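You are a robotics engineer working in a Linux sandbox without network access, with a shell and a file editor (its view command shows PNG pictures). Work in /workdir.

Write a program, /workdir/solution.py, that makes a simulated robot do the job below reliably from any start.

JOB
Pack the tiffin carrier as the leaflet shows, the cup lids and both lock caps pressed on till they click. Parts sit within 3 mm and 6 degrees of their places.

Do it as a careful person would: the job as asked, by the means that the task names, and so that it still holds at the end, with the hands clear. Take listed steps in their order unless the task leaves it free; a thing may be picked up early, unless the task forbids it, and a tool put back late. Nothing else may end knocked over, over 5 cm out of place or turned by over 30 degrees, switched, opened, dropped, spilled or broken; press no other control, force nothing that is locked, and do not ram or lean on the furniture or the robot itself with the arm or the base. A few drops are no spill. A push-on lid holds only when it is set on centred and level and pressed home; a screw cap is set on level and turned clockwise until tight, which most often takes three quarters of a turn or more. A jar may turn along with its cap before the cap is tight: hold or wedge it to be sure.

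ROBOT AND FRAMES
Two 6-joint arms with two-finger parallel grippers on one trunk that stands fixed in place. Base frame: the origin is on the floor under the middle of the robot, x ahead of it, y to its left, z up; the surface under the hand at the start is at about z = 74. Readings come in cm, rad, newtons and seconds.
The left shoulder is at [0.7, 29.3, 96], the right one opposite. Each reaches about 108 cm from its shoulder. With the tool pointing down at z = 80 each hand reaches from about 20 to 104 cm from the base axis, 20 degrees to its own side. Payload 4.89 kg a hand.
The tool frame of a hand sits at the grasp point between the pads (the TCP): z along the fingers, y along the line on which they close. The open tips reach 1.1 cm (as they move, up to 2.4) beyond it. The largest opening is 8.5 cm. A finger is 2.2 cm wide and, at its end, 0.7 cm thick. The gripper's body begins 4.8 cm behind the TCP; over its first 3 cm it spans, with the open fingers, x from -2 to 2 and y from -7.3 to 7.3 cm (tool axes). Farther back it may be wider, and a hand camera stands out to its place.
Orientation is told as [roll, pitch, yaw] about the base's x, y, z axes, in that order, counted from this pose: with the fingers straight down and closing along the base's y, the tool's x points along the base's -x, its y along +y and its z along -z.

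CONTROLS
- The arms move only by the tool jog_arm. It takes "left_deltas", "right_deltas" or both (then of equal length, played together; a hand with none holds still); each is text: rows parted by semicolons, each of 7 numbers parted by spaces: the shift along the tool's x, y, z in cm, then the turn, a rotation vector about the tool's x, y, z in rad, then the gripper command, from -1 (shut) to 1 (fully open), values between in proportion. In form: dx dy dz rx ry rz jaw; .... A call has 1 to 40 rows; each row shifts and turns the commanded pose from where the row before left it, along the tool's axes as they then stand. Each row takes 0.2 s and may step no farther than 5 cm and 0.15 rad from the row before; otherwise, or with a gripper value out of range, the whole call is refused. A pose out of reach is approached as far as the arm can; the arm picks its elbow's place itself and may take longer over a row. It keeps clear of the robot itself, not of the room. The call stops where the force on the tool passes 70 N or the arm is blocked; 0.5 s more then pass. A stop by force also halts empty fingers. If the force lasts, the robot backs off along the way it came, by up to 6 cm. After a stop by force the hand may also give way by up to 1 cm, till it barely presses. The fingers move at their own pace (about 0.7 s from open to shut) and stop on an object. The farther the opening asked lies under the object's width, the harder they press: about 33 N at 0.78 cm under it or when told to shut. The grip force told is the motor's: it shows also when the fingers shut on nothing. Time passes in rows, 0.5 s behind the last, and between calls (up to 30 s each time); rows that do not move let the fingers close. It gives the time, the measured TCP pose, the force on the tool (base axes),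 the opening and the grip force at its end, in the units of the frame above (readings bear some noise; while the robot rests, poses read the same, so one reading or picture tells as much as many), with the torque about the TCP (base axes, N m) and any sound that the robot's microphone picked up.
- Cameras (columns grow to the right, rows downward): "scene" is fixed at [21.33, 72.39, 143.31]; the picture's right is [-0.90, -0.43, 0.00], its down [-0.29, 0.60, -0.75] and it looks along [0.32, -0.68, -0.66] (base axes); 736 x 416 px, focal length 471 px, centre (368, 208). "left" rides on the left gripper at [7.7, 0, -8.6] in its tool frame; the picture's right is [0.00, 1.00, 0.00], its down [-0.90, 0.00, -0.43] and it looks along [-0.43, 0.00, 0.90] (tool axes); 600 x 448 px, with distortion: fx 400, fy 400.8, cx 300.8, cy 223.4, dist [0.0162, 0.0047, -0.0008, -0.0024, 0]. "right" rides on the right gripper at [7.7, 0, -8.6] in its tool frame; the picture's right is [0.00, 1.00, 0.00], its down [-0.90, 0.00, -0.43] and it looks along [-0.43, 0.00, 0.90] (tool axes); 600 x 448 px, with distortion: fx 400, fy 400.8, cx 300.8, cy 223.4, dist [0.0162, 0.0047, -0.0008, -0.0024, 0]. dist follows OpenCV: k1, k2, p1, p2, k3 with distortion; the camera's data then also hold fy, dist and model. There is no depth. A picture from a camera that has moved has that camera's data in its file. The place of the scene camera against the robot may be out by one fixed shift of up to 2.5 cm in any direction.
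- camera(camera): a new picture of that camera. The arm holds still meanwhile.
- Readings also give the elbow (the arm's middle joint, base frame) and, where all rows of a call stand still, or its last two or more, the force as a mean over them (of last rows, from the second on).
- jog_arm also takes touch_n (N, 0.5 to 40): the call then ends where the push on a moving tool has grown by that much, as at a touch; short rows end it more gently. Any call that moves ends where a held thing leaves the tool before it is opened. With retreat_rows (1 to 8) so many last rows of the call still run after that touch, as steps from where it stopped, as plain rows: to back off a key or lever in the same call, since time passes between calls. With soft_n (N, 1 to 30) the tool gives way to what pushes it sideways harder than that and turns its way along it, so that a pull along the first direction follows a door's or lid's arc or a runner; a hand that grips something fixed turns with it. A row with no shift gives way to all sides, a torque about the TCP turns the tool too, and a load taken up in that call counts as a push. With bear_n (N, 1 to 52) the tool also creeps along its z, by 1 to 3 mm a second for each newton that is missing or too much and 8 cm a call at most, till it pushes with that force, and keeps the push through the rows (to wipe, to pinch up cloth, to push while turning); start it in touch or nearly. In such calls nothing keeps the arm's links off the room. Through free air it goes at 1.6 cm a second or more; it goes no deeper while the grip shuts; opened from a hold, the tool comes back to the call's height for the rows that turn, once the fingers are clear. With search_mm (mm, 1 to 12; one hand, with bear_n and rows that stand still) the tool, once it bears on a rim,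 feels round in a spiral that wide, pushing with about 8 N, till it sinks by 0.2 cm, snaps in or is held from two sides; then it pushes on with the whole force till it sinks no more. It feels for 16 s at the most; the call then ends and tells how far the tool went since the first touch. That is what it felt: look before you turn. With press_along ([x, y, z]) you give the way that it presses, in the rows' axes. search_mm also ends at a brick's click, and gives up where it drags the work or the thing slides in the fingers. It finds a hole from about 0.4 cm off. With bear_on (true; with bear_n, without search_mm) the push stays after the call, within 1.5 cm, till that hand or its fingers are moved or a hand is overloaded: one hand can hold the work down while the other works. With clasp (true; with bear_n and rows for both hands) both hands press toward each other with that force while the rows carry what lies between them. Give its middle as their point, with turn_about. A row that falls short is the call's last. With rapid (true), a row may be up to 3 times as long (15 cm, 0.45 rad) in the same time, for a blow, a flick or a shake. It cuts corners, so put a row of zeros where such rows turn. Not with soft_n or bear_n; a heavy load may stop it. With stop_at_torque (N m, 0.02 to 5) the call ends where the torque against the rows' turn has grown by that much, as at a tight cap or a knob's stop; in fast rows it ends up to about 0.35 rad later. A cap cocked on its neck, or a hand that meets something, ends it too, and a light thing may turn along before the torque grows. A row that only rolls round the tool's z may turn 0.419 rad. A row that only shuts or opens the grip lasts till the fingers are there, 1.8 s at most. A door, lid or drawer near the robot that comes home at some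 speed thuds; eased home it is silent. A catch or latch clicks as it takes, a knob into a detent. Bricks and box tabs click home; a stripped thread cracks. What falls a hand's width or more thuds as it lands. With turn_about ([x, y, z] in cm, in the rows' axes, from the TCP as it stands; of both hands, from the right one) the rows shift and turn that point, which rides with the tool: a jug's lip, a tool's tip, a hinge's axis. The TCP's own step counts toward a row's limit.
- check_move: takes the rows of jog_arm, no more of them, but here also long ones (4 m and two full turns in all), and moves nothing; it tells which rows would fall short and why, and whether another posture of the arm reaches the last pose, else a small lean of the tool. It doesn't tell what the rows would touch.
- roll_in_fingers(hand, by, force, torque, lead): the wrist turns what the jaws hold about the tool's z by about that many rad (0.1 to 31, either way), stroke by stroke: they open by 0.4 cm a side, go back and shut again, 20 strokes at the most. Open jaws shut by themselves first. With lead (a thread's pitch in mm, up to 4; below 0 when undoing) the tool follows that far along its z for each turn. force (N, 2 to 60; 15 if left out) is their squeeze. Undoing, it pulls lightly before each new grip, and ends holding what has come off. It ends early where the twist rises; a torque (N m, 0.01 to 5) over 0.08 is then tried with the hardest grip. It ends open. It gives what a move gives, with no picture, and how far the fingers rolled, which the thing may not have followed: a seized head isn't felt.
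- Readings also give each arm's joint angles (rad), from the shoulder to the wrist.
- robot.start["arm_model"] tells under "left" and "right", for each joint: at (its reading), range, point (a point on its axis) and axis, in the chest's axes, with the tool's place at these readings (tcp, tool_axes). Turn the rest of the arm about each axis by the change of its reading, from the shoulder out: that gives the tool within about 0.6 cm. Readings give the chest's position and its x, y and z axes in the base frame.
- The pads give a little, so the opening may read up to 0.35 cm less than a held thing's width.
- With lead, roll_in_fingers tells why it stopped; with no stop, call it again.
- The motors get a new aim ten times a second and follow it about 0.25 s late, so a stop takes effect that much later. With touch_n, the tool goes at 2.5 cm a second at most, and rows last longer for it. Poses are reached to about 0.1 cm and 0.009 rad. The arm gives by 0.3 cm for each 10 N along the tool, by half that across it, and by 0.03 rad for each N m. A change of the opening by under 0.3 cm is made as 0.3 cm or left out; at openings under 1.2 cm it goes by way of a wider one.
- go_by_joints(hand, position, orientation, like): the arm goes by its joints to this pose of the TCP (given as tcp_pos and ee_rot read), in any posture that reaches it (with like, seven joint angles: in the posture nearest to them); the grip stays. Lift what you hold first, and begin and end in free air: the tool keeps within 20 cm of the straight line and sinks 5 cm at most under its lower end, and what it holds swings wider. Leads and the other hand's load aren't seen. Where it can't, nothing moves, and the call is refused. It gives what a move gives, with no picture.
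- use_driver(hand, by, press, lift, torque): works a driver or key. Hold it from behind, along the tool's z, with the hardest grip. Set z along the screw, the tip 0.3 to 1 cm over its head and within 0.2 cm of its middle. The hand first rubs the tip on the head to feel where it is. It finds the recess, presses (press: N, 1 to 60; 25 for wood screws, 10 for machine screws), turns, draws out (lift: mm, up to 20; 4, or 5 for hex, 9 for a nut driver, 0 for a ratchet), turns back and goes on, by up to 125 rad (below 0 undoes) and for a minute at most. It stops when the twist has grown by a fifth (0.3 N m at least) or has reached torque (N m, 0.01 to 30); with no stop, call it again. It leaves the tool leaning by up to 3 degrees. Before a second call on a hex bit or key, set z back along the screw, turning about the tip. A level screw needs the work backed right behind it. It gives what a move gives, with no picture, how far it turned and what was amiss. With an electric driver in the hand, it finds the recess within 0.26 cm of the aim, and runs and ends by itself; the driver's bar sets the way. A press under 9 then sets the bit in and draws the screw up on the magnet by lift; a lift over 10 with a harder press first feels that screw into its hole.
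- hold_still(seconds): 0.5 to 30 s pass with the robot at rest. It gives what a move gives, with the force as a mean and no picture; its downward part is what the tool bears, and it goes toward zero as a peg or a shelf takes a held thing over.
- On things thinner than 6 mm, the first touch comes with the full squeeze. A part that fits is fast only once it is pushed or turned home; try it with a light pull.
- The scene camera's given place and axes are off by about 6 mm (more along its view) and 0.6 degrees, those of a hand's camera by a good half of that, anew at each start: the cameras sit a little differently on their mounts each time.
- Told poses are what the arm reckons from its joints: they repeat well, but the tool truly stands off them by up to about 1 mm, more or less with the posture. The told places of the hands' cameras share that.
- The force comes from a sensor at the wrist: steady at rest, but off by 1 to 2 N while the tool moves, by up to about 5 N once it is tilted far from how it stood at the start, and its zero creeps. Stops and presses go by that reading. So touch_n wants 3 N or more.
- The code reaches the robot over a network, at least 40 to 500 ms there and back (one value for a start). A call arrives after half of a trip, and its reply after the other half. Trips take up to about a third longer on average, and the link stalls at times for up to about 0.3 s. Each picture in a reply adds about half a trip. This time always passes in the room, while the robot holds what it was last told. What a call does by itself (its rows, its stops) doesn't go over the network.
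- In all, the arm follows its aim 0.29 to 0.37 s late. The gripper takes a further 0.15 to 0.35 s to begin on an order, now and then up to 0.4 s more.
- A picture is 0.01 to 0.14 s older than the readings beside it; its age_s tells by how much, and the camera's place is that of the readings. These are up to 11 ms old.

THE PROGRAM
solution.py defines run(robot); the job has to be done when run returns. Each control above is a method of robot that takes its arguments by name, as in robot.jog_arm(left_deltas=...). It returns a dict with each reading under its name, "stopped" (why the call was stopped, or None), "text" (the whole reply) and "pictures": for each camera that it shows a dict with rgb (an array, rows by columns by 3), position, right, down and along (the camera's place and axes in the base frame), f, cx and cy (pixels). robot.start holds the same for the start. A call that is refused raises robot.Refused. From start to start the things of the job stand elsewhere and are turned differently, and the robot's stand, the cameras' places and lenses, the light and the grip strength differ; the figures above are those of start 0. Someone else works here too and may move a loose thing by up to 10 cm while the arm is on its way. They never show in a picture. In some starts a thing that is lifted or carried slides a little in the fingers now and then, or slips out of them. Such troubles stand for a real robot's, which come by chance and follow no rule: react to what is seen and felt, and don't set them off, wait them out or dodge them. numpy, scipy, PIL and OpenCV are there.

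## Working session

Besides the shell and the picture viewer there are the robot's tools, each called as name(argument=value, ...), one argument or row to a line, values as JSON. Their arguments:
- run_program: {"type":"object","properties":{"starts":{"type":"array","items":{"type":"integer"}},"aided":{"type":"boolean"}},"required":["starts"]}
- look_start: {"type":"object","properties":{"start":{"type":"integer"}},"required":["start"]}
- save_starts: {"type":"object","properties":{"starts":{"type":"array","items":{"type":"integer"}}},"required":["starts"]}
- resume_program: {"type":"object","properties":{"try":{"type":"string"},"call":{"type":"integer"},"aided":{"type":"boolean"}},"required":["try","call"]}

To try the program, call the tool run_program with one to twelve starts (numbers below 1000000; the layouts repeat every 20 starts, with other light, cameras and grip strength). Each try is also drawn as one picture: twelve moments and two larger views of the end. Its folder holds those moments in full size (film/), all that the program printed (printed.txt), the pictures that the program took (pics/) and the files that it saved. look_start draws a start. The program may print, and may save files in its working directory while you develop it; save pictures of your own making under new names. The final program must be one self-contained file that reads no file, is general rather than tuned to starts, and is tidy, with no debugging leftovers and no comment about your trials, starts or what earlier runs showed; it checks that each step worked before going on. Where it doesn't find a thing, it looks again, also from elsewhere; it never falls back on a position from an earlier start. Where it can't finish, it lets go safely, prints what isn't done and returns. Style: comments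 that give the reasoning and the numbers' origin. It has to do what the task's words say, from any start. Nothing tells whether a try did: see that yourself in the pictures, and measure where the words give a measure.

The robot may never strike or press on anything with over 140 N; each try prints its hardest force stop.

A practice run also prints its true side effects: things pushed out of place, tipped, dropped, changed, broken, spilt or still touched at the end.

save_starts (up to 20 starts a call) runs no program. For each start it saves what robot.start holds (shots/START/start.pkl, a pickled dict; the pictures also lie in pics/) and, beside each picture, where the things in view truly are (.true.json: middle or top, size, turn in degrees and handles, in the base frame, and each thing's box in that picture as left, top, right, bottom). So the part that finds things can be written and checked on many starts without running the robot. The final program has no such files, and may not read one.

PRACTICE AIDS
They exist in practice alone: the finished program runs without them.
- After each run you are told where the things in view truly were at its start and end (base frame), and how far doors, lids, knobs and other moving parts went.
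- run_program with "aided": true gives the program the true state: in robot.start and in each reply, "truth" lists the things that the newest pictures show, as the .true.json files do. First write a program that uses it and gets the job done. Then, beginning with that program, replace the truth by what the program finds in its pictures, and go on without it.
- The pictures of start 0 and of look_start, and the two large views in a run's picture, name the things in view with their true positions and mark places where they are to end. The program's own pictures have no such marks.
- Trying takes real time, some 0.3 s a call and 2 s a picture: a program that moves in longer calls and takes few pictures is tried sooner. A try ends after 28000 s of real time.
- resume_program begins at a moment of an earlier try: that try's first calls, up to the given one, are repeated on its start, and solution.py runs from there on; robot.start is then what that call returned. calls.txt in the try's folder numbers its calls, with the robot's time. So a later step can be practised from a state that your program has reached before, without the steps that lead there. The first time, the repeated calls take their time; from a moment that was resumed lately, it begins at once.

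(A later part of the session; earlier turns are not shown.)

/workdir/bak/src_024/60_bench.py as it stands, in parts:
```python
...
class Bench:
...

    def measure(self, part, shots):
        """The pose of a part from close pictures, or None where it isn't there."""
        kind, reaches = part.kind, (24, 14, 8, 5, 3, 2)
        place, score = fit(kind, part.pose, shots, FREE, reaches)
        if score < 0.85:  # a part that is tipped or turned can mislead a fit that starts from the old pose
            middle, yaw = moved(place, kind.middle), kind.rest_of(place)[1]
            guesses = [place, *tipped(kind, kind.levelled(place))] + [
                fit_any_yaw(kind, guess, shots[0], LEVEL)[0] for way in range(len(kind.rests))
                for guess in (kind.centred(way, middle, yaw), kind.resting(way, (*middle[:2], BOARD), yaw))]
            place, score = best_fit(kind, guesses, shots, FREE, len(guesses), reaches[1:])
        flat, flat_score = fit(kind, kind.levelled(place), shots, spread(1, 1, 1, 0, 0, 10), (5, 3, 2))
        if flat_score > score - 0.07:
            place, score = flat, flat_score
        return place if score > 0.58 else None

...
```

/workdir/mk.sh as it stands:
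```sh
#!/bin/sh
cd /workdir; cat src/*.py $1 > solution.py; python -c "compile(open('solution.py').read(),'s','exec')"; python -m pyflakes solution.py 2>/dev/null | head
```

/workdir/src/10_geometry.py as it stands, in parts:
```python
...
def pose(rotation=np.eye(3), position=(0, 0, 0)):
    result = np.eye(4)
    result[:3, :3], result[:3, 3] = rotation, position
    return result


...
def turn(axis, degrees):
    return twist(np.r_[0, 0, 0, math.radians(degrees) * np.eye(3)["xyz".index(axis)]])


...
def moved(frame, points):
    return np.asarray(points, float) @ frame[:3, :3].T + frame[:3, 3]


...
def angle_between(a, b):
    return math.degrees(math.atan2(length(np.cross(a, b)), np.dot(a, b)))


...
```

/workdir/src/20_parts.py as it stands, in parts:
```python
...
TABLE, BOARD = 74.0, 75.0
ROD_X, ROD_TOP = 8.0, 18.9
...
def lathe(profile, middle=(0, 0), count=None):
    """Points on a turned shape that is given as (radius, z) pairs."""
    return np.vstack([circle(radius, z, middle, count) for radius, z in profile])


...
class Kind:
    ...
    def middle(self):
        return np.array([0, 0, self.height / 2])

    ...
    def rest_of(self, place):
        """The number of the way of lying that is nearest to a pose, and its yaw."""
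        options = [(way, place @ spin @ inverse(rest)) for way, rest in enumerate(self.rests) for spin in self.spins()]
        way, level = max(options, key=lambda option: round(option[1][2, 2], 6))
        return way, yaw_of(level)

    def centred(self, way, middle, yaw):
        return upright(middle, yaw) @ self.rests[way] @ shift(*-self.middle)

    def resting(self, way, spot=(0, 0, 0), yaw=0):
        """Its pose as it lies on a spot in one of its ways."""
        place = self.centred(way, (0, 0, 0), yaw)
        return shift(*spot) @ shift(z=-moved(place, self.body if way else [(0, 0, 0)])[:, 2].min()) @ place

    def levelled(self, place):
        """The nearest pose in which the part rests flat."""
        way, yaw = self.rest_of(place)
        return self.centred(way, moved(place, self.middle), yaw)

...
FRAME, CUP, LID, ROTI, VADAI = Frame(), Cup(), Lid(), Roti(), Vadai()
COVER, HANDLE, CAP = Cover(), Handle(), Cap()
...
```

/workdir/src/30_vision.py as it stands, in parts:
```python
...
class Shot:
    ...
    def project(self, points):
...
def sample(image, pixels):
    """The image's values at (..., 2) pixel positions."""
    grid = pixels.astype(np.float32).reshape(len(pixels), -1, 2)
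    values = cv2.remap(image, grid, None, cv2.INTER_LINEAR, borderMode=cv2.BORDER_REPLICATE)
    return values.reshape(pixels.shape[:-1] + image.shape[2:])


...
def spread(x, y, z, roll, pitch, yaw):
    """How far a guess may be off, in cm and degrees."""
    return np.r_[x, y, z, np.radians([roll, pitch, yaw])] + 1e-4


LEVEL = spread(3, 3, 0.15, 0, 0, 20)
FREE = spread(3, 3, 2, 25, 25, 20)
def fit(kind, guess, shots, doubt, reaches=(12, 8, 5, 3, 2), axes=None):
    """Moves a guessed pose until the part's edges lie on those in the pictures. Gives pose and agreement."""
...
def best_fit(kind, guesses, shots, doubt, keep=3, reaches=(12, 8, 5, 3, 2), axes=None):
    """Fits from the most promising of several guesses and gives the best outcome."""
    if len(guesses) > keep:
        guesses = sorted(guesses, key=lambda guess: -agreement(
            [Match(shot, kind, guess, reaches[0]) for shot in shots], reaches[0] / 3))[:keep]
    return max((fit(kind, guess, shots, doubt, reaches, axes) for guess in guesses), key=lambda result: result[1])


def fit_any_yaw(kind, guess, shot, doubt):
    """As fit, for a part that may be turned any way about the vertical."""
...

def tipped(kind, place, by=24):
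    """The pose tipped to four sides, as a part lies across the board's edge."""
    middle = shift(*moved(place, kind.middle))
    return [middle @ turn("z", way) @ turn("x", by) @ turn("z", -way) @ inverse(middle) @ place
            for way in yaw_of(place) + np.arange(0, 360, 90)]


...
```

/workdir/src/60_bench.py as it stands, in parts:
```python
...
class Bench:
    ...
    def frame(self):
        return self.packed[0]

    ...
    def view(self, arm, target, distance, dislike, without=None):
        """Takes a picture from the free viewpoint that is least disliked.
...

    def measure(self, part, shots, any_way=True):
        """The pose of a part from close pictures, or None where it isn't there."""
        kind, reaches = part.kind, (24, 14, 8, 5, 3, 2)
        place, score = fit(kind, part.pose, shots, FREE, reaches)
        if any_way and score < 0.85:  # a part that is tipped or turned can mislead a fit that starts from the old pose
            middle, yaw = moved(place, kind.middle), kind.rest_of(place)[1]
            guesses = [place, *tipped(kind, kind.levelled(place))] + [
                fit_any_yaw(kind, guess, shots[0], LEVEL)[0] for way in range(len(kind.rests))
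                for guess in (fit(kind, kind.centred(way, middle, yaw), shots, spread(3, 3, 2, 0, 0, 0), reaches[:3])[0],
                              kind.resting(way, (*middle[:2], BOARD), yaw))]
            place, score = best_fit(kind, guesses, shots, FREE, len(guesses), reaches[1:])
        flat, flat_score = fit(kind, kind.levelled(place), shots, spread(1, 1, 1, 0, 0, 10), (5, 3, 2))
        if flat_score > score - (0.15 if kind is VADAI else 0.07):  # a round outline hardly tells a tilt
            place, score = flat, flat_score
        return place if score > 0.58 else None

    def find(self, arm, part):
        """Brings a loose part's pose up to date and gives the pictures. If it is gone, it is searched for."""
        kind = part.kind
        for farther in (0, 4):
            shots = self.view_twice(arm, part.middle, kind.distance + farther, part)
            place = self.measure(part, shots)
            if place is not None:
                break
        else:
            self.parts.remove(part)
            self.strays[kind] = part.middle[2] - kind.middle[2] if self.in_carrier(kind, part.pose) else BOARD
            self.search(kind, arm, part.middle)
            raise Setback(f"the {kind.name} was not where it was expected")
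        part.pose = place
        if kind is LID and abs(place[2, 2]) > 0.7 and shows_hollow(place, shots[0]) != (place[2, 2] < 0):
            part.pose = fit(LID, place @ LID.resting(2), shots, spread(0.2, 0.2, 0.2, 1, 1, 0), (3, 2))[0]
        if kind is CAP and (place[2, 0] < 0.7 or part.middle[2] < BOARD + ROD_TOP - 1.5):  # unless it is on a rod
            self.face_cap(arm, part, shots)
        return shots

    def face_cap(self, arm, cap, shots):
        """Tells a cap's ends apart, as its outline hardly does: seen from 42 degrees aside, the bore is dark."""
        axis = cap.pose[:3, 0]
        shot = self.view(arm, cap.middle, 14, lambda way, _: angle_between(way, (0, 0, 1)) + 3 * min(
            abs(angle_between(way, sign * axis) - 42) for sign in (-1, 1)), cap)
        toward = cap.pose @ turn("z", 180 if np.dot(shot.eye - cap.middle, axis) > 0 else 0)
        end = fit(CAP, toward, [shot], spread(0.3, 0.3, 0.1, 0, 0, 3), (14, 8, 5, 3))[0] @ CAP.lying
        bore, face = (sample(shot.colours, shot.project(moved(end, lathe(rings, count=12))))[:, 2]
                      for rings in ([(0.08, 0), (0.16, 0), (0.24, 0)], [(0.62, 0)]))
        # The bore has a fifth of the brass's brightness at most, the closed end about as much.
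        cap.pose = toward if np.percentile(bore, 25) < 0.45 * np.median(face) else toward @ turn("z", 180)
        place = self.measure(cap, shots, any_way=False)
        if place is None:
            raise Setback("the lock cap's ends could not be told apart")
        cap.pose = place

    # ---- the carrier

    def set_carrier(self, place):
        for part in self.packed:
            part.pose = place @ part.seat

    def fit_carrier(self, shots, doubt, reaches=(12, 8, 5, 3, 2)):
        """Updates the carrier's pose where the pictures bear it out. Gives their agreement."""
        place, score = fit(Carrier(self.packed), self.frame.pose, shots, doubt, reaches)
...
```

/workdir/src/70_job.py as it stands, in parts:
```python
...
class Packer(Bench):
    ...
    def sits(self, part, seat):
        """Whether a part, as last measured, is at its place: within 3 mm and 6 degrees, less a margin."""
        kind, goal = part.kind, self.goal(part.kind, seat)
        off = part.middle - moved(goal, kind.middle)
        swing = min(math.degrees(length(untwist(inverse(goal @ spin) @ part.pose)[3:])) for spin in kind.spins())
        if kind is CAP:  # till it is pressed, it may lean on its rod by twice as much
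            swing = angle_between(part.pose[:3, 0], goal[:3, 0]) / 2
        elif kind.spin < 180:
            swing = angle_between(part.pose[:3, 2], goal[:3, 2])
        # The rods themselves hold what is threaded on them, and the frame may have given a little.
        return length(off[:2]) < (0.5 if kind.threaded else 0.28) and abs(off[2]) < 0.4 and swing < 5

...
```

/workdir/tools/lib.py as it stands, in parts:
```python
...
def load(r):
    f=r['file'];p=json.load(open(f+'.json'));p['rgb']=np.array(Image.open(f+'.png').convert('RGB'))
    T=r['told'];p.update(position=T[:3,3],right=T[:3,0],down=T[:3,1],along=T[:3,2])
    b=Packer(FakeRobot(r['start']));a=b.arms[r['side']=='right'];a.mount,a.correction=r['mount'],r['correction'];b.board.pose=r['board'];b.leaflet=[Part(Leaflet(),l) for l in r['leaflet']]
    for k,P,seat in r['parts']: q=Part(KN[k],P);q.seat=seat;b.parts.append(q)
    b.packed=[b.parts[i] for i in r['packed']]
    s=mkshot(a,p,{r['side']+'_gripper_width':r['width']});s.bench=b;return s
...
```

```bash
cd /workdir; export OMP_NUM_THREADS=1 OPENBLAS_NUM_THREADS=1
python - <<'E'
def sub(p,*pairs):
    s=open(p).read()
    for a,b in pairs:
        assert s.count(a)==1,(p,a,s.count(a))
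        s=s.replace(a,b)
    open(p,'w').write(s)
s=open('src/60_bench.py').read()
i=s.index("    def face_cap");j=s.index("    # ---- the carrier")
s=s[:i]+'''    def faces_bore(self, arm, cap):
        """Whether the bore is at the end at which the cap's pose has it. Seen from 42 degrees aside, it is dark."""
        axis = cap.pose[:3, 0]
        if cap.middle[2] > self.frame.pose[2, 3] + ROD_TOP - 0.9:  # only a rod holds it so high
            return axis[2] > 0
        shot = self.view(arm, cap.middle, 14, lambda way, _: angle_between(way, (0, 0, 1)) + 3 * min(
            abs(angle_between(way, sign * axis) - 42) for sign in (-1, 1)), cap)
        from_behind = np.dot(shot.eye - cap.middle, axis) > 0
        end = fit(CAP, cap.pose @ turn("z", 180 * from_behind), [shot], spread(0.3, 0.3, 0.1, 0, 0, 3), (14, 8, 5, 3))[0]
        bore, face = (sample(shot.colours, shot.project(moved(end @ CAP.lying, lathe(rings, count=12))))[:, 2]
                      for rings in ([(0.08, 0), (0.16, 0), (0.24, 0)], [(0.62, 0)]))
        # The bore has a fifth of the brass's brightness at most, the closed end about as much.
        return (np.percentile(bore, 25) < 0.45 * np.median(face)) != from_behind

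'''+s[j:]
open('src/60_bench.py','w').write(s)
sub('src/60_bench.py',
("""        if kind is CAP and (place[2, 0] < 0.7 or part.middle[2] < BOARD + ROD_TOP - 1.5):  # unless it is on a rod
            self.face_cap(arm, part, shots)
""","""        if kind is CAP and not self.faces_bore(arm, part):  # its outline hardly tells its ends apart
            part.pose = settled(CAP, place @ turn("z", 180), shots)[0]
"""),
('''    def measure(self, part, shots, any_way=True):
        """The pose of a part from close pictures, or None where it isn't there."""
        kind, reaches = part.kind, (24, 14, 8, 5, 3, 2)
        place, score = fit(kind, part.pose, shots, FREE, reaches)
        if any_way and score''','''    def measure(self, part, shots):
        """The pose of a part from close pictures, or None where it isn't there."""
        kind, reaches = part.kind, (24, 14, 8, 5, 3, 2)
        place, score = fit(kind, part.pose, shots, FREE, reaches)
        if score'''),
("""            place, score = best_fit(kind, guesses, shots, FREE, len(guesses), reaches[1:])
        flat, flat_score = fit(kind, kind.levelled(place), shots, spread(1, 1, 1, 0, 0, 10), (5, 3, 2))
        if flat_score > score - (0.15 if kind is VADAI else 0.07):  # a round outline hardly tells a tilt
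            place, score = flat, flat_score
        return""","""            place, _ = best_fit(kind, guesses, shots, FREE, len(guesses), reaches[1:])
        place, score = settled(kind, place, shots)
        return"""),
("""            part.pose = fit(LID, place @ LID.resting(2), shots, spread(0.2, 0.2, 0.2, 1, 1, 0), (3, 2))[0]
""","""            part.pose = settled(LID, place @ LID.resting(2), shots)[0]
"""))
sub('src/30_vision.py',
('''def tipped(kind''','''def settled(kind, guess, shots):
    """As fit, from a near guess. The part is taken to rest flat unless a tilt fits clearly better."""
    place, score = fit(kind, guess, shots, FREE, (5, 3, 2))
    flat, flat_score = fit(kind, kind.levelled(place), shots, spread(1, 1, 1, 0, 0, 10), (5, 3, 2))
    margin = 0.15 if kind is VADAI else 0.07  # so round an outline hardly tells a tilt
    return (flat, flat_score) if flat_score > score - margin else (place, score)


def tipped(kind'''))
E
python tools/r1.py r1c.pkl r1b.pkl -- 020 023 024
python - <<'E'
import pickle,collections,numpy as np
O=pickle.load(open('/workdir/out/r1c.pkl','rb'))
print(collections.Counter((k[0],v['kind']) for k,v in O.items() if v['P'] is None))
print([(k,v['kind']) for k,v in O.items() if v['P'] is None and k[0]!='023'])
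E
```

```text
1132 None 132 time 0.11 max 0.6
('023', 0, 284) roti parcel None -> [61.27  7.88 76.85] sc 0.65 tilt 65 true (array([61.3,  7.8, 76.6]), 0)
('023', 10, 313) handle [ 52.35 -14.64  74.59] sc 0.63 tilt 56 -> None true (array([ 51.9, -14.6,  75.9]), 90)
('023', 10, 317) handle [ 52.25 -14.63  74.8 ] sc 0.63 tilt 61 -> [ 52.36 -14.65  74.63] sc 0.63 tilt 58 true (array([ 51.9, -14.6,  75.9]), 90)
('023', 10, 321) handle [ 52.27 -14.61  74.69] sc 0.62 tilt 60 -> None true (array([ 51.9, -14.6,  75.9]), 90)
('023', 10, 325) handle [ 52.3  -14.59  74.73] sc 0.63 tilt 60 -> None true (array([ 51.9, -14.6,  75.9]), 90)
('023', 13, 427) cover None -> [ 90.54 -32.8   76.56] sc 0.98 tilt 0 true (array([ 90.6, -32.7,  76.6]), 0)
('023', 9, 565) cup lid [64.23  6.6  75.16] sc 0.65 tilt 0 -> [64.29  6.59 75.39] sc 0.73 tilt 9 true (array([64.3,  6.9, 75.8]), 180)
('024', 7, 400) vadai [53.65 -1.57 75.63] sc 0.92 tilt 26 -> [53.67 -1.56 75.39] sc 0.76 tilt 0 true (array([53.6, -1.6, 75.6]), 24)
('024', 7, 649) lock cap [ 53.61 -19.44  75.06] sc 0.82 tilt 96 -> [ 53.63 -19.44  75.06] sc 0.74 tilt 90 true (array([ 53.6, -19.4,  75. ]), 180)
Counter({('023', 'cup lid'): 32, ('023', 'handle'): 19, ('023', 'roti parcel'): 18, ('020', 'dhal cup'): 14, ('024', 'lock cap'): 13, ('023', 'lock cap'): 6, ('023', 'vadai'): 6, ('020', 'vadai'): 4, ('023', 'cream tier'): 4, ('023', 'pink tier'): 4, ('023', 'dhal cup'): 2, ('023', 'green tier'): 2, ('024', 'cup lid'): 2, ('024', 'roti parcel'): 2, ('024', 'cream tier'): 2, ('020', 'cover'): 1, ('023', 'cover'): 1})
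[(('020', 10, 332), 'vadai'), (('020', 10, 336), 'vadai'), (('020', 12, 466), 'vadai'), (('020', 12, 470), 'vadai'), (('020', 2, 506), 'cover'), (('020', 7, 95), 'dhal cup'), (('020', 7, 99), 'dhal cup'), (('020', 7, 163), 'dhal cup'), (('020', 7, 167), 'dhal cup'), (('020', 7, 334), 'dhal cup'), (('020', 7, 338), 'dhal cup'), (('020', 7, 558), 'dhal cup'), (('020', 7, 562), 'dhal cup'), (('020', 7, 626), 'dhal cup'), (('020', 7, 630), 'dhal cup'), (('020', 7, 772), 'dhal cup'), (('020', 7, 776), 'dhal cup'), (('020', 7, 918), 'dhal cup'), (('020', 7, 922), 'dhal cup'), (('024', 11, 621), 'lock cap'), (('024', 11, 625), 'lock cap'), (('024', 11, 731), 'lock cap'), (('024', 11, 735), 'lock cap'), (('024', 12, 178), 'cup lid'), (('024', 12, 182), 'cup lid'), (('024', 14, 637), 'lock cap'), (('024', 14, 641), 'lock cap'), (('024', 25, 241), 'roti parcel'), (('024', 25, 245), 'roti parcel'), (('024', 3, 220), 'cream tier'), (('024', 3, 224), 'cream tier'), (('024', 40, 602), 'lock cap'), (('024', 40, 606), 'lock cap'), (('024', 40, 633), 'lock cap'), (('024', 40, 637), 'lock cap'), (('024', 7, 570), 'lock cap'), (('024', 7, 834), 'lock cap'), (('024', 7, 838), 'lock cap')]
```

```bash
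cd /workdir; export OMP_NUM_THREADS=1 OPENBLAS_NUM_THREADS=1
grep -h -B3 "vadai does not sit" runs/024_*/log.txt runs/020_*/log.txt | grep -E "measure|sits" | cut -c1-150; sed -n '/def measure/,/def faces_bore/p' src/60_bench.py
```

```text
[431 1083s]   measure vadai [82.11 -1.8  87.11] sc 0.82 tilt 21 err[ 0.11  0.1  -0.19] tilt 21/0
[431 1083s]   sits False [ 0.   -0.06 -0.17]
[455 1162s]   measure vadai [82.34  8.36 87.08] sc 0.87 tilt 20 err[ 0.04 -0.04 -0.22] tilt 20/0
[455 1162s]   sits False [ 0.17 -0.18 -0.22]
[361 890s]   measure vadai [ 71.72 -12.11  87.34] sc 0.77 tilt 21 err[-0.18  0.09  0.04] tilt 21/0
[361 890s]   sits False [ 0.02  0.1  -0.02]
[390 982s]   measure vadai [72.51 -6.73 87.44] sc 0.85 tilt 9 err[ 0.11 -0.03  0.14] tilt 9/0
[390 982s]   sits False [-0.15  0.04  0.04]
[437 1077s]   measure vadai [77.59 -1.45 87.3 ] sc 0.81 tilt 20 err[-0.01 -0.05  0.  ] tilt 20/0
[437 1077s]   sits False [-0.21  0.08 -0.12]
[421 1128s]   measure vadai [75.51 -6.02 87.26] sc 0.88 tilt 17 err[-0.09 -0.02 -0.04] tilt 17/0
[421 1128s]   sits False [ 0.05  0.06 -0.13]
[551 1433s]   measure vadai [73.21 -1.15 87.05] sc 0.81 tilt 0 err[-0.09  0.05 -0.25] tilt 0/0
[551 1433s]   sits False [-0.16  0.23 -0.15]
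    def measure(self, part, shots):
        """The pose of a part from close pictures, or None where it isn't there."""
        kind, reaches = part.kind, (24, 14, 8, 5, 3, 2)
        place, score = fit(kind, part.pose, shots, FREE, reaches)
        if score < 0.85:  # a part that is tipped or turned can mislead a fit that starts from the old pose
            middle, yaw = moved(place, kind.middle), kind.rest_of(place)[1]
            guesses = [place, *tipped(kind, kind.levelled(place))] + [
                fit_any_yaw(kind, guess, shots[0], LEVEL)[0] for way in range(len(kind.rests))
                for guess in (fit(kind, kind.centred(way, middle, yaw), shots, spread(3, 3, 2, 0, 0, 0), reaches[:3])[0],
                              kind.resting(way, (*middle[:2], BOARD), yaw))]
            place, _ = best_fit(kind, guesses, shots, FREE, len(guesses), reaches[1:])
        place, score = settled(kind, place, shots)
        return place if score > 0.58 else None

    def find(self, arm, part):
        """Brings a loose part's pose up to date and gives the pictures. If it is gone, it is searched for."""
        kind = part.kind
        for farther in (0, 4):
            shots = self.view_twice(arm, part.middle, kind.distance + farther, part)
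            place = self.measure(part, shots)
            if place is not None:
                break
        else:
            self.parts.remove(part)
            self.strays[kind] = part.middle[2] - kind.middle[2] if self.in_carrier(kind, part.pose) else BOARD
            self.search(kind, arm, part.middle)
            raise Setback(f"the {kind.name} was not where it was expected")
        part.pose = place
        if kind is LID and abs(place[2, 2]) > 0.7 and shows_hollow(place, shots[0]) != (place[2, 2] < 0):
            part.pose = settled(LID, place @ LID.resting(2), shots)[0]
        if kind is CAP and not self.faces_bore(arm, part):  # its outline hardly tells its ends apart
            part.pose = settled(CAP, place @ turn("z", 180), shots)[0]
        return shots

    def faces_bore(self, arm, cap):
```

```bash
cd /workdir; export OMP_NUM_THREADS=1 OPENBLAS_NUM_THREADS=1
cat > tools/ed.py <<'E'
def sub(p,*pairs):
    p='/workdir/src/'+[f for f in __import__('os').listdir('/workdir/src') if f.startswith(str(p))][0]
    s=open(p).read()
    for a,b in pairs:
        assert s.count(a)==1,(p,a,s.count(a))
        s=s.replace(a,b)
    open(p,'w').write(s)
def between(p,a,b,new):
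    p='/workdir/src/'+[f for f in __import__('os').listdir('/workdir/src') if f.startswith(str(p))][0]
    s=open(p).read();i=s.index(a);j=s.index(b,i);open(p,'w').write(s[:i]+new+s[j:])
E
python - <<'E'
exec(open('tools/ed.py').read())
sub(30,("""    margin = 0.15 if kind is VADAI else 0.07  # so round an outline hardly tells a tilt
    return (flat, flat_score) if flat_score > score - margin else""","""    return (flat, flat_score) if flat_score > score - 0.07 else"""))
sub(70,("""        elif kind.spin < 180:
            swing =""","""        elif kind is VADAI:  # its round outline hardly tells a tilt, and down in its ring it can only lie flat
            swing = 0
        elif kind.spin < 180:
            swing ="""))
between(60,"            middle, yaw = moved(place, kind.middle), kind.rest_of","            place, _ = best_fit","""            middle, yaw = moved(place, kind.middle), kind.rest_of(place)[1]
            guesses = [place, *tipped(kind, kind.levelled(place))]
            for way in range(len(kind.rests)):
                rough = [fit(kind, kind.centred(way, at, yaw), shots, spread(3, 3, 2, 0, 0, 0), reaches[:3])[0]
                         for at in (middle, part.middle)] + [kind.resting(way, (*middle[:2], BOARD), yaw)]
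                guesses += [fit_any_yaw(kind, guess, shots[0], LEVEL)[0] for guess in rough]
""")
E
python tools/r1.py r1d.pkl r1c.pkl -- 020 023 024
```

```text
1132 None 130 time 0.13 max 0.8
('020', 12, 419) vadai [75.47 -6.06 87.32] sc 0.80 tilt 0 -> [75.51 -6.02 87.26] sc 0.89 tilt 17 true (array([75.6, -6. , 87.3]), 0)
('020', 16, 351) vadai [62.81  9.58 75.4 ] sc 0.78 tilt 0 -> [62.8   9.58 75.57] sc 0.90 tilt 15 true (array([62.8,  9.6, 75.5]), 19)
('020', 2, 744) lock cap [90.42 -8.74 93.47] sc 0.84 tilt 90 -> [90.42 -8.74 93.8 ] sc 0.84 tilt 90 true None
('020', 8, 386) vadai [ 57.96 -13.23  75.45] sc 0.79 tilt 0 -> [ 57.94 -13.24  75.59] sc 0.90 tilt 15 true (array([ 57.8, -13.3,  75.5]), 19)
('023', 0, 444) cup lid [56.65  5.77 77.68] sc 0.63 tilt 114 -> [56.96  6.3  76.84] sc 0.72 tilt 46 true (array([56.9,  6.1, 77.5]), 134)
('023', 13, 122) cup lid None -> [ 64.75 -10.81  76.07] sc 0.95 tilt 0 true (array([ 64.8, -10.7,  75.8]), 180)
('024', 14, 338) vadai [ 57.97 -29.44  75.38] sc 0.78 tilt 0 -> [ 57.95 -29.44  75.54] sc 0.91 tilt 22 true (array([ 58. , -29.6,  75.6]), 23)
('024', 15, 429) vadai [82.06 -1.77 87.17] sc 0.72 tilt 0 -> [82.11 -1.79 87.1 ] sc 0.82 tilt 22 true (array([82. , -1.9, 87.3]), 0)
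('024', 15, 433) vadai [82.06 -1.82 87.21] sc 0.73 tilt 0 -> [82.04 -1.84 87.29] sc 0.80 tilt 10 true (array([82. , -1.9, 87.3]), 0)
('024', 29, 335) vadai [ 52.52 -29.52  75.33] sc 0.80 tilt 0 -> [ 52.51 -29.52  75.26] sc 0.90 tilt 8 true (array([ 52.5, -29.5,  75.3]), 8)
('024', 29, 556) lock cap [67.88 13.41 93.71] sc 0.81 tilt 90 -> [67.88 13.41 93.38] sc 0.82 tilt 90 true None
('024', 33, 453) vadai [82.28  8.39 87.14] sc 0.79 tilt 0 -> [82.34  8.37 87.08] sc 0.88 tilt 21 true (array([82.3,  8.4, 87.3]), 0)
('024', 40, 359) vadai [ 71.71 -12.12  87.45] sc 0.68 tilt 0 -> [ 71.71 -12.11  87.33] sc 0.76 tilt 23 true (array([ 71.9, -12.2,  87.3]), 0)
('024', 7, 388) vadai [72.5  -6.74 87.36] sc 0.76 tilt 0 -> [72.52 -6.72 87.44] sc 0.84 tilt 10 true (array([72.4, -6.7, 87.3]), 0)
('024', 7, 400) vadai [53.67 -1.56 75.39] sc 0.76 tilt 0 -> [53.65 -1.56 75.63] sc 0.91 tilt 25 true (array([53.6, -1.6, 75.6]), 24)
('024', 7, 570) lock cap None -> [ 53.62 -19.48  75.35] sc 0.88 tilt 81 true None
```

```bash
cd /workdir; ./mk.sh dev/trace.py; cp -r src bak/src_025
```

```text
(no output)
```

run_program(
  starts=[7,18,11,134,125,167,158,192],
  aided=true,
)

```text
start 7: the program ran to its end; ended at 601 s after 255 calls; force stops 0; side effects: none; picture: runs/030_start7/film.png
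truly, at the start (base frame, cm): tiffin frame middle [75.1, -3.8, 84.4], turned -89.0 degrees; green tiffin tier middle [78.4, 31.7, 77.6], turned 1.0 degrees; cream tiffin tier middle [82.2, 16.0, 77.6], turned -3.0 degrees; pink tiffin tier middle [79.4, -22.3, 77.6], turned 1.0 degrees; dhal cup middle [65.3, 35.5, 76.5], turned -89.0 degrees; dhal cup middle [65.5, 27.0, 76.5], turned -89.0 degrees; roti parcel middle [55.7, 15.7, 76.6], turned 36.0 degrees; roti parcel middle [66.8, 16.8, 76.6], turned -138.0 degrees; vadai fritter middle [53.6, -1.6, 75.6], turned -64.0 degrees; vadai fritter middle [56.5, -32.6, 76.1], turned -84.0 degrees; vadai fritter middle [59.0, -24.2, 76.1], turned 171.0 degrees; vadai fritter middle [66.2, -27.5, 76.1], turned -89.0 degrees; tiffin cover middle [80.7, -39.5, 76.6], turned -89.0 degrees; tiffin handle middle [60.1, -4.1, 78.8], turned -89.0 degrees; orange cup lid middle [56.3, 41.0, 75.4], turned 161.0 degrees; orange cup lid middle [54.8, 25.9, 75.8], turned -66.0 degrees
truly, at the end (base frame, cm): tiffin frame middle [75.1, -3.8, 84.4], turned -89.0 degrees; green tiffin tier middle [75.1, -3.9, 78.9], turned 91.0 degrees; cream tiffin tier middle [82.2, 16.0, 77.6], turned -3.0 degrees; pink tiffin tier middle [79.4, -22.3, 77.6], turned 1.0 degrees; dhal cup middle [65.3, 35.5, 76.5], turned -89.0 degrees; dhal cup middle [65.5, 27.0, 76.5], turned -89.0 degrees; roti parcel middle [55.7, 15.7, 76.6], turned 36.0 degrees; roti parcel middle [66.8, 16.8, 76.6], turned -138.0 degrees; vadai fritter middle [53.6, -1.6, 75.6], turned -64.0 degrees; vadai fritter middle [56.5, -32.6, 76.1], turned -84.0 degrees; vadai fritter middle [59.0, -24.2, 76.1], turned 171.0 degrees; vadai fritter middle [66.2, -27.5,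 76.1], turned -89.0 degrees; tiffin cover middle [80.7, -39.5, 76.6], turned -89.0 degrees; tiffin handle middle [60.1, -4.1, 78.8], turned -89.0 degrees; orange cup lid middle [54.8, 25.9, 75.8], turned -66.0 degrees; brass lock cap middle [53.7, -19.4, 75.0], turned -177.0 degrees
Trying again: the green tier slipped out of the fingers.
Trying again: the carrier was not found.
Trying again: the carrier was not found.
Trying again: the carrier was not found.
Trying again: the carrier was not found.
Trying again: the carrier was not found.
Trying again: the carrier was not found.
Trying again: the carrier was not found.
Trying again: the carrier was not found.
Trying again: the carrier was not found.
Trying again: the carrier was not found.
Trying again: the carrier was not found.
Trying again: the carrier was not found.
Trying again: the carrier was not found.
Trying again: the carrier was not found.
Trying again: the carrier was not found.
Giving up: the green tier could not be packed. Not packed: green tier, dhal cup, dhal cup, cup lid, cup lid, cream tier, roti parcel, roti parcel, pink tier, vadai, vadai, vadai, vadai, cover, handle, lock cap, lock cap.

start 18: the program ran to its end; ended at 1832 s after 719 calls; force stops 0; side effects: none; picture: runs/030_start18/film.png
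truly, at the start (base frame, cm): tiffin frame middle [74.5, 10.5, 84.4], turned -90.0 degrees; green tiffin tier middle [83.0, 53.7, 77.6], turned 22.0 degrees; cream tiffin tier middle [78.5, 29.0, 77.6], turned 0.0 degrees; pink tiffin tier middle [78.5, -8.0, 77.6], turned 0.0 degrees; dhal cup middle [65.5, 50.0, 76.5], turned -90.0 degrees; dhal cup middle [65.5, 41.5, 76.5], turned -90.0 degrees; roti parcel middle [55.9, 27.3, 76.6], turned -29.0 degrees; roti parcel middle [64.3, 58.7, 75.6], turned 158.0 degrees; vadai fritter middle [52.8, -9.7, 75.5], turned 116.0 degrees; vadai fritter middle [63.8, -29.2, 76.1], turned 150.0 degrees; vadai fritter middle [52.8, -25.5, 75.5], turned 89.0 degrees; vadai fritter middle [53.1, 5.2, 75.6], turned 119.0 degrees; tiffin cover middle [79.5, -25.3, 76.6], turned -90.0 degrees; tiffin handle middle [59.5, 10.5, 78.8], turned -90.0 degrees; orange cup lid middle [58.3, 50.0, 75.8], turned -90.0 degrees; orange cup lid middle [58.3, 41.0, 75.8], turned -90.0 degrees
truly, at the end (base frame, cm): tiffin frame middle [74.5, 10.5, 84.4], turned -90.0 degrees; green tiffin tier middle [74.5, 10.6, 78.9], turned -90.0 degrees; cream tiffin tier middle [74.6, 10.5, 83.6], turned -89.0 degrees; pink tiffin tier middle [74.5, 10.5, 88.3], turned -89.0 degrees; tiffin cover middle [74.5, 10.5, 92.0], turned -64.0 degrees; tiffin handle middle [74.4, 10.5, 94.2], turned -90.0 degrees; brass lock cap middle [74.5, 2.5, 93.6], turned -134.0 degrees; brass lock cap middle [74.5, 18.5, 93.6], turned 177.0 degrees
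Trying again: the dhal cup was not where it was expected.
Trying again: no hand can bring the dhal cup to its place.
Trying again: the lock cap was not where it was expected.
The tiffin carrier is packed.

start 11: the program ran to its end; ended at 1931 s after 745 calls; force stops 0; side effects: none; picture: runs/030_start11/film.png
truly, at the start (base frame, cm): tiffin frame middle [69.7, -4.3, 84.4], turned -90.0 degrees; green tiffin tier middle [76.5, 35.3, 77.6], turned -104.0 degrees; cream tiffin tier middle [73.6, 14.2, 77.6], turned 0.0 degrees; pink tiffin tier middle [73.8, -22.8, 77.6], turned 0.0 degrees; dhal cup middle [61.2, 36.2, 76.5], turned 17.0 degrees; dhal cup middle [60.5, 26.7, 76.5], turned -90.0 degrees; roti parcel middle [50.6, 9.9, 76.6], turned -21.0 degrees; roti parcel middle [51.1, 20.1, 76.6], turned -45.0 degrees; vadai fritter middle [50.5, -23.1, 76.1], turned -77.0 degrees; vadai fritter middle [62.5, -37.1, 76.1], turned -115.0 degrees; vadai fritter middle [51.8, -37.5, 76.1], turned 135.0 degrees; vadai fritter middle [81.1, -11.7, 76.1], turned -156.0 degrees; tiffin cover middle [75.0, -40.0, 76.6], turned -90.0 degrees; tiffin handle middle [54.7, -4.4, 78.8], turned -90.0 degrees; orange cup lid middle [53.3, 38.2, 75.8], turned -80.0 degrees; orange cup lid middle [48.5, -1.9, 75.5], turned 87.0 degrees
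truly, at the end (base frame, cm): tiffin frame middle [65.6, -0.4, 84.4], turned -88.0 degrees; green tiffin tier middle [65.6, -0.5, 78.9], turned 92.0 degrees; cream tiffin tier middle [65.7, -0.4, 83.6], turned -88.0 degrees; pink tiffin tier middle [65.7, -0.4, 88.3], turned 92.0 degrees; tiffin cover middle [65.7, -0.5, 92.0], turned -67.0 degrees; tiffin handle middle [65.7, -0.4, 94.2], turned -88.0 degrees; brass lock cap middle [65.4, 7.5, 93.6], turned 114.0 degrees; brass lock cap middle [65.9, -8.4, 93.6], turned -90.0 degrees
Trying again: the dhal cup slipped out of the fingers.
Trying again: the roti parcel slipped out of the fingers.
Trying again: the lock cap was not where it was expected.
The tiffin carrier is packed.

start 134: the program ran to its end; ended at 301 s after 129 calls; force stops 0; side effects: none; picture: runs/030_start134/film.png
truly, at the start (base frame, cm): tiffin frame middle [79.5, 0.5, 84.4], turned -90.0 degrees; green tiffin tier middle [87.2, 43.3, 77.6], turned 107.0 degrees; cream tiffin tier middle [83.5, 19.0, 77.6], turned 0.0 degrees; pink tiffin tier middle [83.5, -18.0, 77.6], turned 0.0 degrees; dhal cup middle [70.5, 40.0, 76.5], turned -90.0 degrees; dhal cup middle [70.5, 31.5, 76.5], turned -90.0 degrees; roti parcel middle [60.5, 24.1, 76.6], turned -153.0 degrees; roti parcel middle [70.7, 19.0, 76.6], turned -90.0 degrees; vadai fritter middle [58.0, -29.9, 75.5], turned 40.0 degrees; vadai fritter middle [59.9, 4.7, 76.1], turned 95.0 degrees; vadai fritter middle [59.6, -13.8, 76.1], turned -165.0 degrees; vadai fritter middle [66.5, -27.4, 76.1], turned -8.0 degrees; tiffin cover middle [81.2, -36.8, 76.6], turned -63.0 degrees; tiffin handle middle [64.5, 0.5, 78.8], turned -90.0 degrees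; orange cup lid middle [63.2, 33.6, 75.8], turned -73.0 degrees; orange cup lid middle [66.0, 54.8, 74.8], turned -6.0 degrees
truly, at the end (base frame, cm): tiffin frame middle [79.5, 0.5, 84.4], turned -90.0 degrees; green tiffin tier middle [87.2, 43.3, 77.6], turned 107.0 degrees; cream tiffin tier middle [83.5, 19.0, 77.6], turned 0.0 degrees; pink tiffin tier middle [83.5, -18.0, 77.6], turned 0.0 degrees; dhal cup middle [70.5, 40.0, 76.5], turned -90.0 degrees; dhal cup middle [70.5, 31.5, 76.5], turned -90.0 degrees; roti parcel middle [60.5, 24.1, 76.6], turned -153.0 degrees; roti parcel middle [70.7, 19.0, 76.6], turned -90.0 degrees; vadai fritter middle [58.0, -29.9, 75.5], turned 40.0 degrees; vadai fritter middle [59.9, 4.7, 76.1], turned 95.0 degrees; vadai fritter middle [59.6, -13.8, 76.1], turned -165.0 degrees; vadai fritter middle [66.5, -27.4, 76.1], turned -8.0 degrees; tiffin cover middle [81.2, -36.8, 76.6], turned -63.0 degrees; tiffin handle middle [64.5, 0.5, 78.8], turned -90.0 degrees; orange cup lid middle [63.2, 33.6, 75.8], turned -73.0 degrees; orange cup lid middle [66.0, 54.8, 74.8], turned -6.0 degrees
Giving up: a cup lid is nowhere to be seen. Not packed: green tier, dhal cup, dhal cup, cup lid, cup lid, cream tier, roti parcel, roti parcel, pink tier, vadai, vadai, vadai, vadai, cover, handle, lock cap, lock cap.

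start 125: the program ran to its end; ended at 1347 s after 588 calls; force stops 0; side effects: none; picture: runs/030_start125/film.png
truly, at the start (base frame, cm): tiffin frame middle [70.0, 3.5, 84.4], turned -89.0 degrees; green tiffin tier middle [78.1, 45.7, 77.6], turned -85.0 degrees; cream tiffin tier middle [73.6, 22.1, 77.6], turned 1.0 degrees; pink tiffin tier middle [74.5, -14.9, 77.6], turned 1.0 degrees; dhal cup middle [48.2, 43.5, 76.3], turned -5.0 degrees; dhal cup middle [51.7, 21.0, 76.5], turned 141.0 degrees; roti parcel middle [48.8, 11.2, 76.3], turned 83.0 degrees; roti parcel middle [60.9, 23.1, 76.6], turned -92.0 degrees; vadai fritter middle [53.0, -14.1, 76.1], turned -162.0 degrees; vadai fritter middle [50.9, -28.8, 76.1], turned 103.0 degrees; vadai fritter middle [61.1, -12.8, 76.1], turned -89.0 degrees; vadai fritter middle [61.4, -25.1, 76.1], turned -73.0 degrees; tiffin cover middle [75.9, -32.2, 76.6], turned -89.0 degrees; tiffin handle middle [55.0, 3.1, 78.8], turned -89.0 degrees; orange cup lid middle [65.5, 34.6, 75.8], turned 93.0 degrees; orange cup lid middle [49.8, 31.6, 75.8], turned -168.0 degrees
truly, at the end (base frame, cm): tiffin frame middle [70.0, 3.5, 84.4], turned -89.0 degrees; green tiffin tier middle [70.1, 3.5, 78.9], turned 91.0 degrees; cream tiffin tier middle [70.1, 3.6, 83.6], turned -89.0 degrees; pink tiffin tier middle [70.1, 3.6, 88.3], turned -89.0 degrees; roti parcel middle [67.6, 3.6, 83.1], turned 91.0 degrees; roti parcel middle [72.8, 3.7, 83.1], turned -89.0 degrees; vadai fritter middle [72.6, 6.3, 87.3], turned -130.0 degrees; vadai fritter middle [67.4, 0.9, 87.3], turned -58.0 degrees; vadai fritter middle [67.4, 6.3, 87.3], turned -122.0 degrees; tiffin cover middle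 [70.1, 3.6, 92.0], turned -49.0 degrees; tiffin handle middle [70.1, 3.6, 94.2], turned -89.0 degrees; brass lock cap middle [70.1, -4.5, 93.6], turned -137.0 degrees; brass lock cap middle [69.9, 11.5, 93.6], turned 136.0 degrees
The tiffin carrier is packed.

start 167: the program ran to its end; ended at 1550 s after 633 calls; force stops 0; side effects: none; picture: runs/030_start167/film.png
truly, at the start (base frame, cm): tiffin frame middle [75.1, -3.8, 84.4], turned -89.0 degrees; green tiffin tier middle [78.4, 31.7, 77.6], turned 1.0 degrees; cream tiffin tier middle [82.2, 16.0, 77.6], turned -3.0 degrees; pink tiffin tier middle [79.4, -22.3, 77.6], turned 1.0 degrees; dhal cup middle [65.3, 35.5, 76.5], turned -89.0 degrees; dhal cup middle [65.5, 27.0, 76.5], turned -89.0 degrees; roti parcel middle [55.7, 15.7, 76.6], turned 36.0 degrees; roti parcel middle [66.8, 16.8, 76.6], turned -138.0 degrees; vadai fritter middle [53.6, -1.6, 75.6], turned -64.0 degrees; vadai fritter middle [56.5, -32.6, 76.1], turned -84.0 degrees; vadai fritter middle [59.0, -24.2, 76.1], turned 171.0 degrees; vadai fritter middle [66.2, -27.5, 76.1], turned -89.0 degrees; tiffin cover middle [80.7, -39.5, 76.6], turned -89.0 degrees; tiffin handle middle [60.1, -4.1, 78.8], turned -89.0 degrees; orange cup lid middle [56.3, 41.0, 75.4], turned 161.0 degrees; orange cup lid middle [54.8, 25.9, 75.8], turned -66.0 degrees
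truly, at the end (base frame, cm): tiffin frame middle [75.1, -3.8, 84.4], turned -89.0 degrees; green tiffin tier middle [75.0, -3.8, 78.9], turned 91.0 degrees; cream tiffin tier middle [75.0, -3.7, 83.6], turned -89.0 degrees; pink tiffin tier middle [75.1, -3.7, 88.3], turned -89.0 degrees; tiffin cover middle [75.1, -3.7, 92.0], turned -69.0 degrees; tiffin handle middle [75.1, -3.7, 94.2], turned -89.0 degrees; brass lock cap middle [74.9, 4.2, 93.6], turned 85.0 degrees; brass lock cap middle [75.2, -11.8, 93.6], turned -90.0 degrees
The tiffin carrier is packed.

start 158: the program ran to its end; ended at 1541 s after 619 calls; force stops 0; side effects: none; picture: runs/030_start158/film.png
truly, at the start (base frame, cm): tiffin frame middle [74.5, 10.5, 84.4], turned -90.0 degrees; green tiffin tier middle [83.0, 53.7, 77.6], turned 22.0 degrees; cream tiffin tier middle [78.5, 29.0, 77.6], turned 0.0 degrees; pink tiffin tier middle [78.5, -8.0, 77.6], turned 0.0 degrees; dhal cup middle [65.5, 50.0, 76.5], turned -90.0 degrees; dhal cup middle [65.5, 41.5, 76.5], turned -90.0 degrees; roti parcel middle [55.9, 27.3, 76.6], turned -29.0 degrees; roti parcel middle [64.3, 58.7, 75.6], turned 158.0 degrees; vadai fritter middle [52.8, -9.7, 75.5], turned 116.0 degrees; vadai fritter middle [63.8, -29.2, 76.1], turned 150.0 degrees; vadai fritter middle [52.8, -25.5, 75.5], turned 89.0 degrees; vadai fritter middle [53.1, 5.2, 75.6], turned 119.0 degrees; tiffin cover middle [79.5, -25.3, 76.6], turned -90.0 degrees; tiffin handle middle [59.5, 10.5, 78.8], turned -90.0 degrees; orange cup lid middle [58.3, 50.0, 75.8], turned -90.0 degrees; orange cup lid middle [58.3, 41.0, 75.8], turned -90.0 degrees
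truly, at the end (base frame, cm): tiffin frame middle [74.5, 10.5, 84.4], turned -90.0 degrees; green tiffin tier middle [74.6, 10.6, 78.9], turned -90.0 degrees; cream tiffin tier middle [74.4, 10.6, 83.6], turned -90.0 degrees; pink tiffin tier middle [74.4, 10.6, 88.3], turned -90.0 degrees; tiffin cover middle [74.4, 10.6, 92.0], turned -65.0 degrees; tiffin handle middle [74.4, 10.6, 94.2], turned -90.0 degrees; brass lock cap middle [74.5, 18.5, 93.6], turned 119.0 degrees; brass lock cap middle [74.5, 2.5, 93.6], turned -143.0 degrees
Trying again: the vadai does not sit right.
The tiffin carrier is packed.

start 192: the program ran to its end; ended at 610 s after 257 calls; force stops 0; side effects: none; picture: runs/030_start192/film.png
truly, at the start (base frame, cm): tiffin frame middle [72.1, -4.6, 84.4], turned -157.0 degrees; green tiffin tier middle [73.5, 31.0, 77.6], turned 0.0 degrees; cream tiffin tier middle [73.5, 14.0, 77.6], turned 0.0 degrees; pink tiffin tier middle [73.5, -23.0, 77.6], turned 0.0 degrees; dhal cup middle [54.0, 46.9, 75.5], turned 31.0 degrees; dhal cup middle [59.5, 31.5, 76.5], turned -80.0 degrees; roti parcel middle [52.6, 17.2, 76.6], turned -156.0 degrees; roti parcel middle [60.7, 14.0, 76.6], turned -90.0 degrees; vadai fritter middle [48.5, -23.8, 75.7], turned -64.0 degrees; vadai fritter middle [63.1, -40.8, 76.1], turned 157.0 degrees; vadai fritter middle [56.9, -19.1, 76.1], turned 179.0 degrees; vadai fritter middle [47.3, -7.1, 75.1], turned -100.0 degrees; tiffin cover middle [74.5, -40.3, 76.6], turned -90.0 degrees; tiffin handle middle [54.5, -4.5, 78.8], turned -90.0 degrees; orange cup lid middle [66.2, 47.7, 74.8], turned -96.0 degrees; orange cup lid middle [49.9, 29.6, 75.8], turned -49.0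 degrees
truly, at the end (base frame, cm): tiffin frame middle [72.1, -4.6, 84.4], turned -157.0 degrees; green tiffin tier middle [72.0, -4.6, 78.9], turned 23.0 degrees; cream tiffin tier middle [73.5, 14.0, 77.6], turned 0.0 degrees; pink tiffin tier middle [73.5, -23.0, 77.6], turned 0.0 degrees; dhal cup middle [54.0, 46.9, 75.5], turned 31.0 degrees; dhal cup middle [59.5, 31.5, 76.5], turned -80.0 degrees; roti parcel middle [52.6, 17.2, 76.6], turned -156.0 degrees; roti parcel middle [60.7, 14.0, 76.6], turned -90.0 degrees; vadai fritter middle [48.5, -23.8, 75.7], turned -64.0 degrees; vadai fritter middle [63.1, -40.8, 76.1], turned 157.0 degrees; vadai fritter middle [56.9, -19.1, 76.1], turned 179.0 degrees; vadai fritter middle [47.3, -7.1, 75.1], turned -100.0 degrees; tiffin cover middle [74.5, -40.3, 76.6], turned -90.0 degrees; tiffin handle middle [54.5, -4.5, 78.8], turned -90.0 degrees; orange cup lid middle [66.2, 47.7, 74.8], turned -96.0 degrees; orange cup lid middle [49.9, 29.6, 75.8], turned -49.0 degrees
Trying again: the green tier slipped out of the fingers.
Trying again: the carrier was not found.
Trying again: the carrier was not found.
Trying again: the carrier was not found.
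Trying again: the carrier was not found.
Trying again: the carrier was not found.
Trying again: the carrier was not found.
Trying again: the carrier was not found.
Trying again: the carrier was not found.
Trying again: the carrier was not found.
Trying again: the carrier was not found.
Trying again: the carrier was not found.
Trying again: the carrier was not found.
Trying again: the carrier was not found.
Trying again: the carrier was not found.
Trying again: the carrier was not found.
Giving up: the green tier could not be packed. Not packed: green tier, dhal cup, dhal cup, cup lid, cup lid, cream tier, roti parcel, roti parcel, pink tier, vadai, vadai, vadai, vadai, cover, handle, lock cap, lock cap.
```

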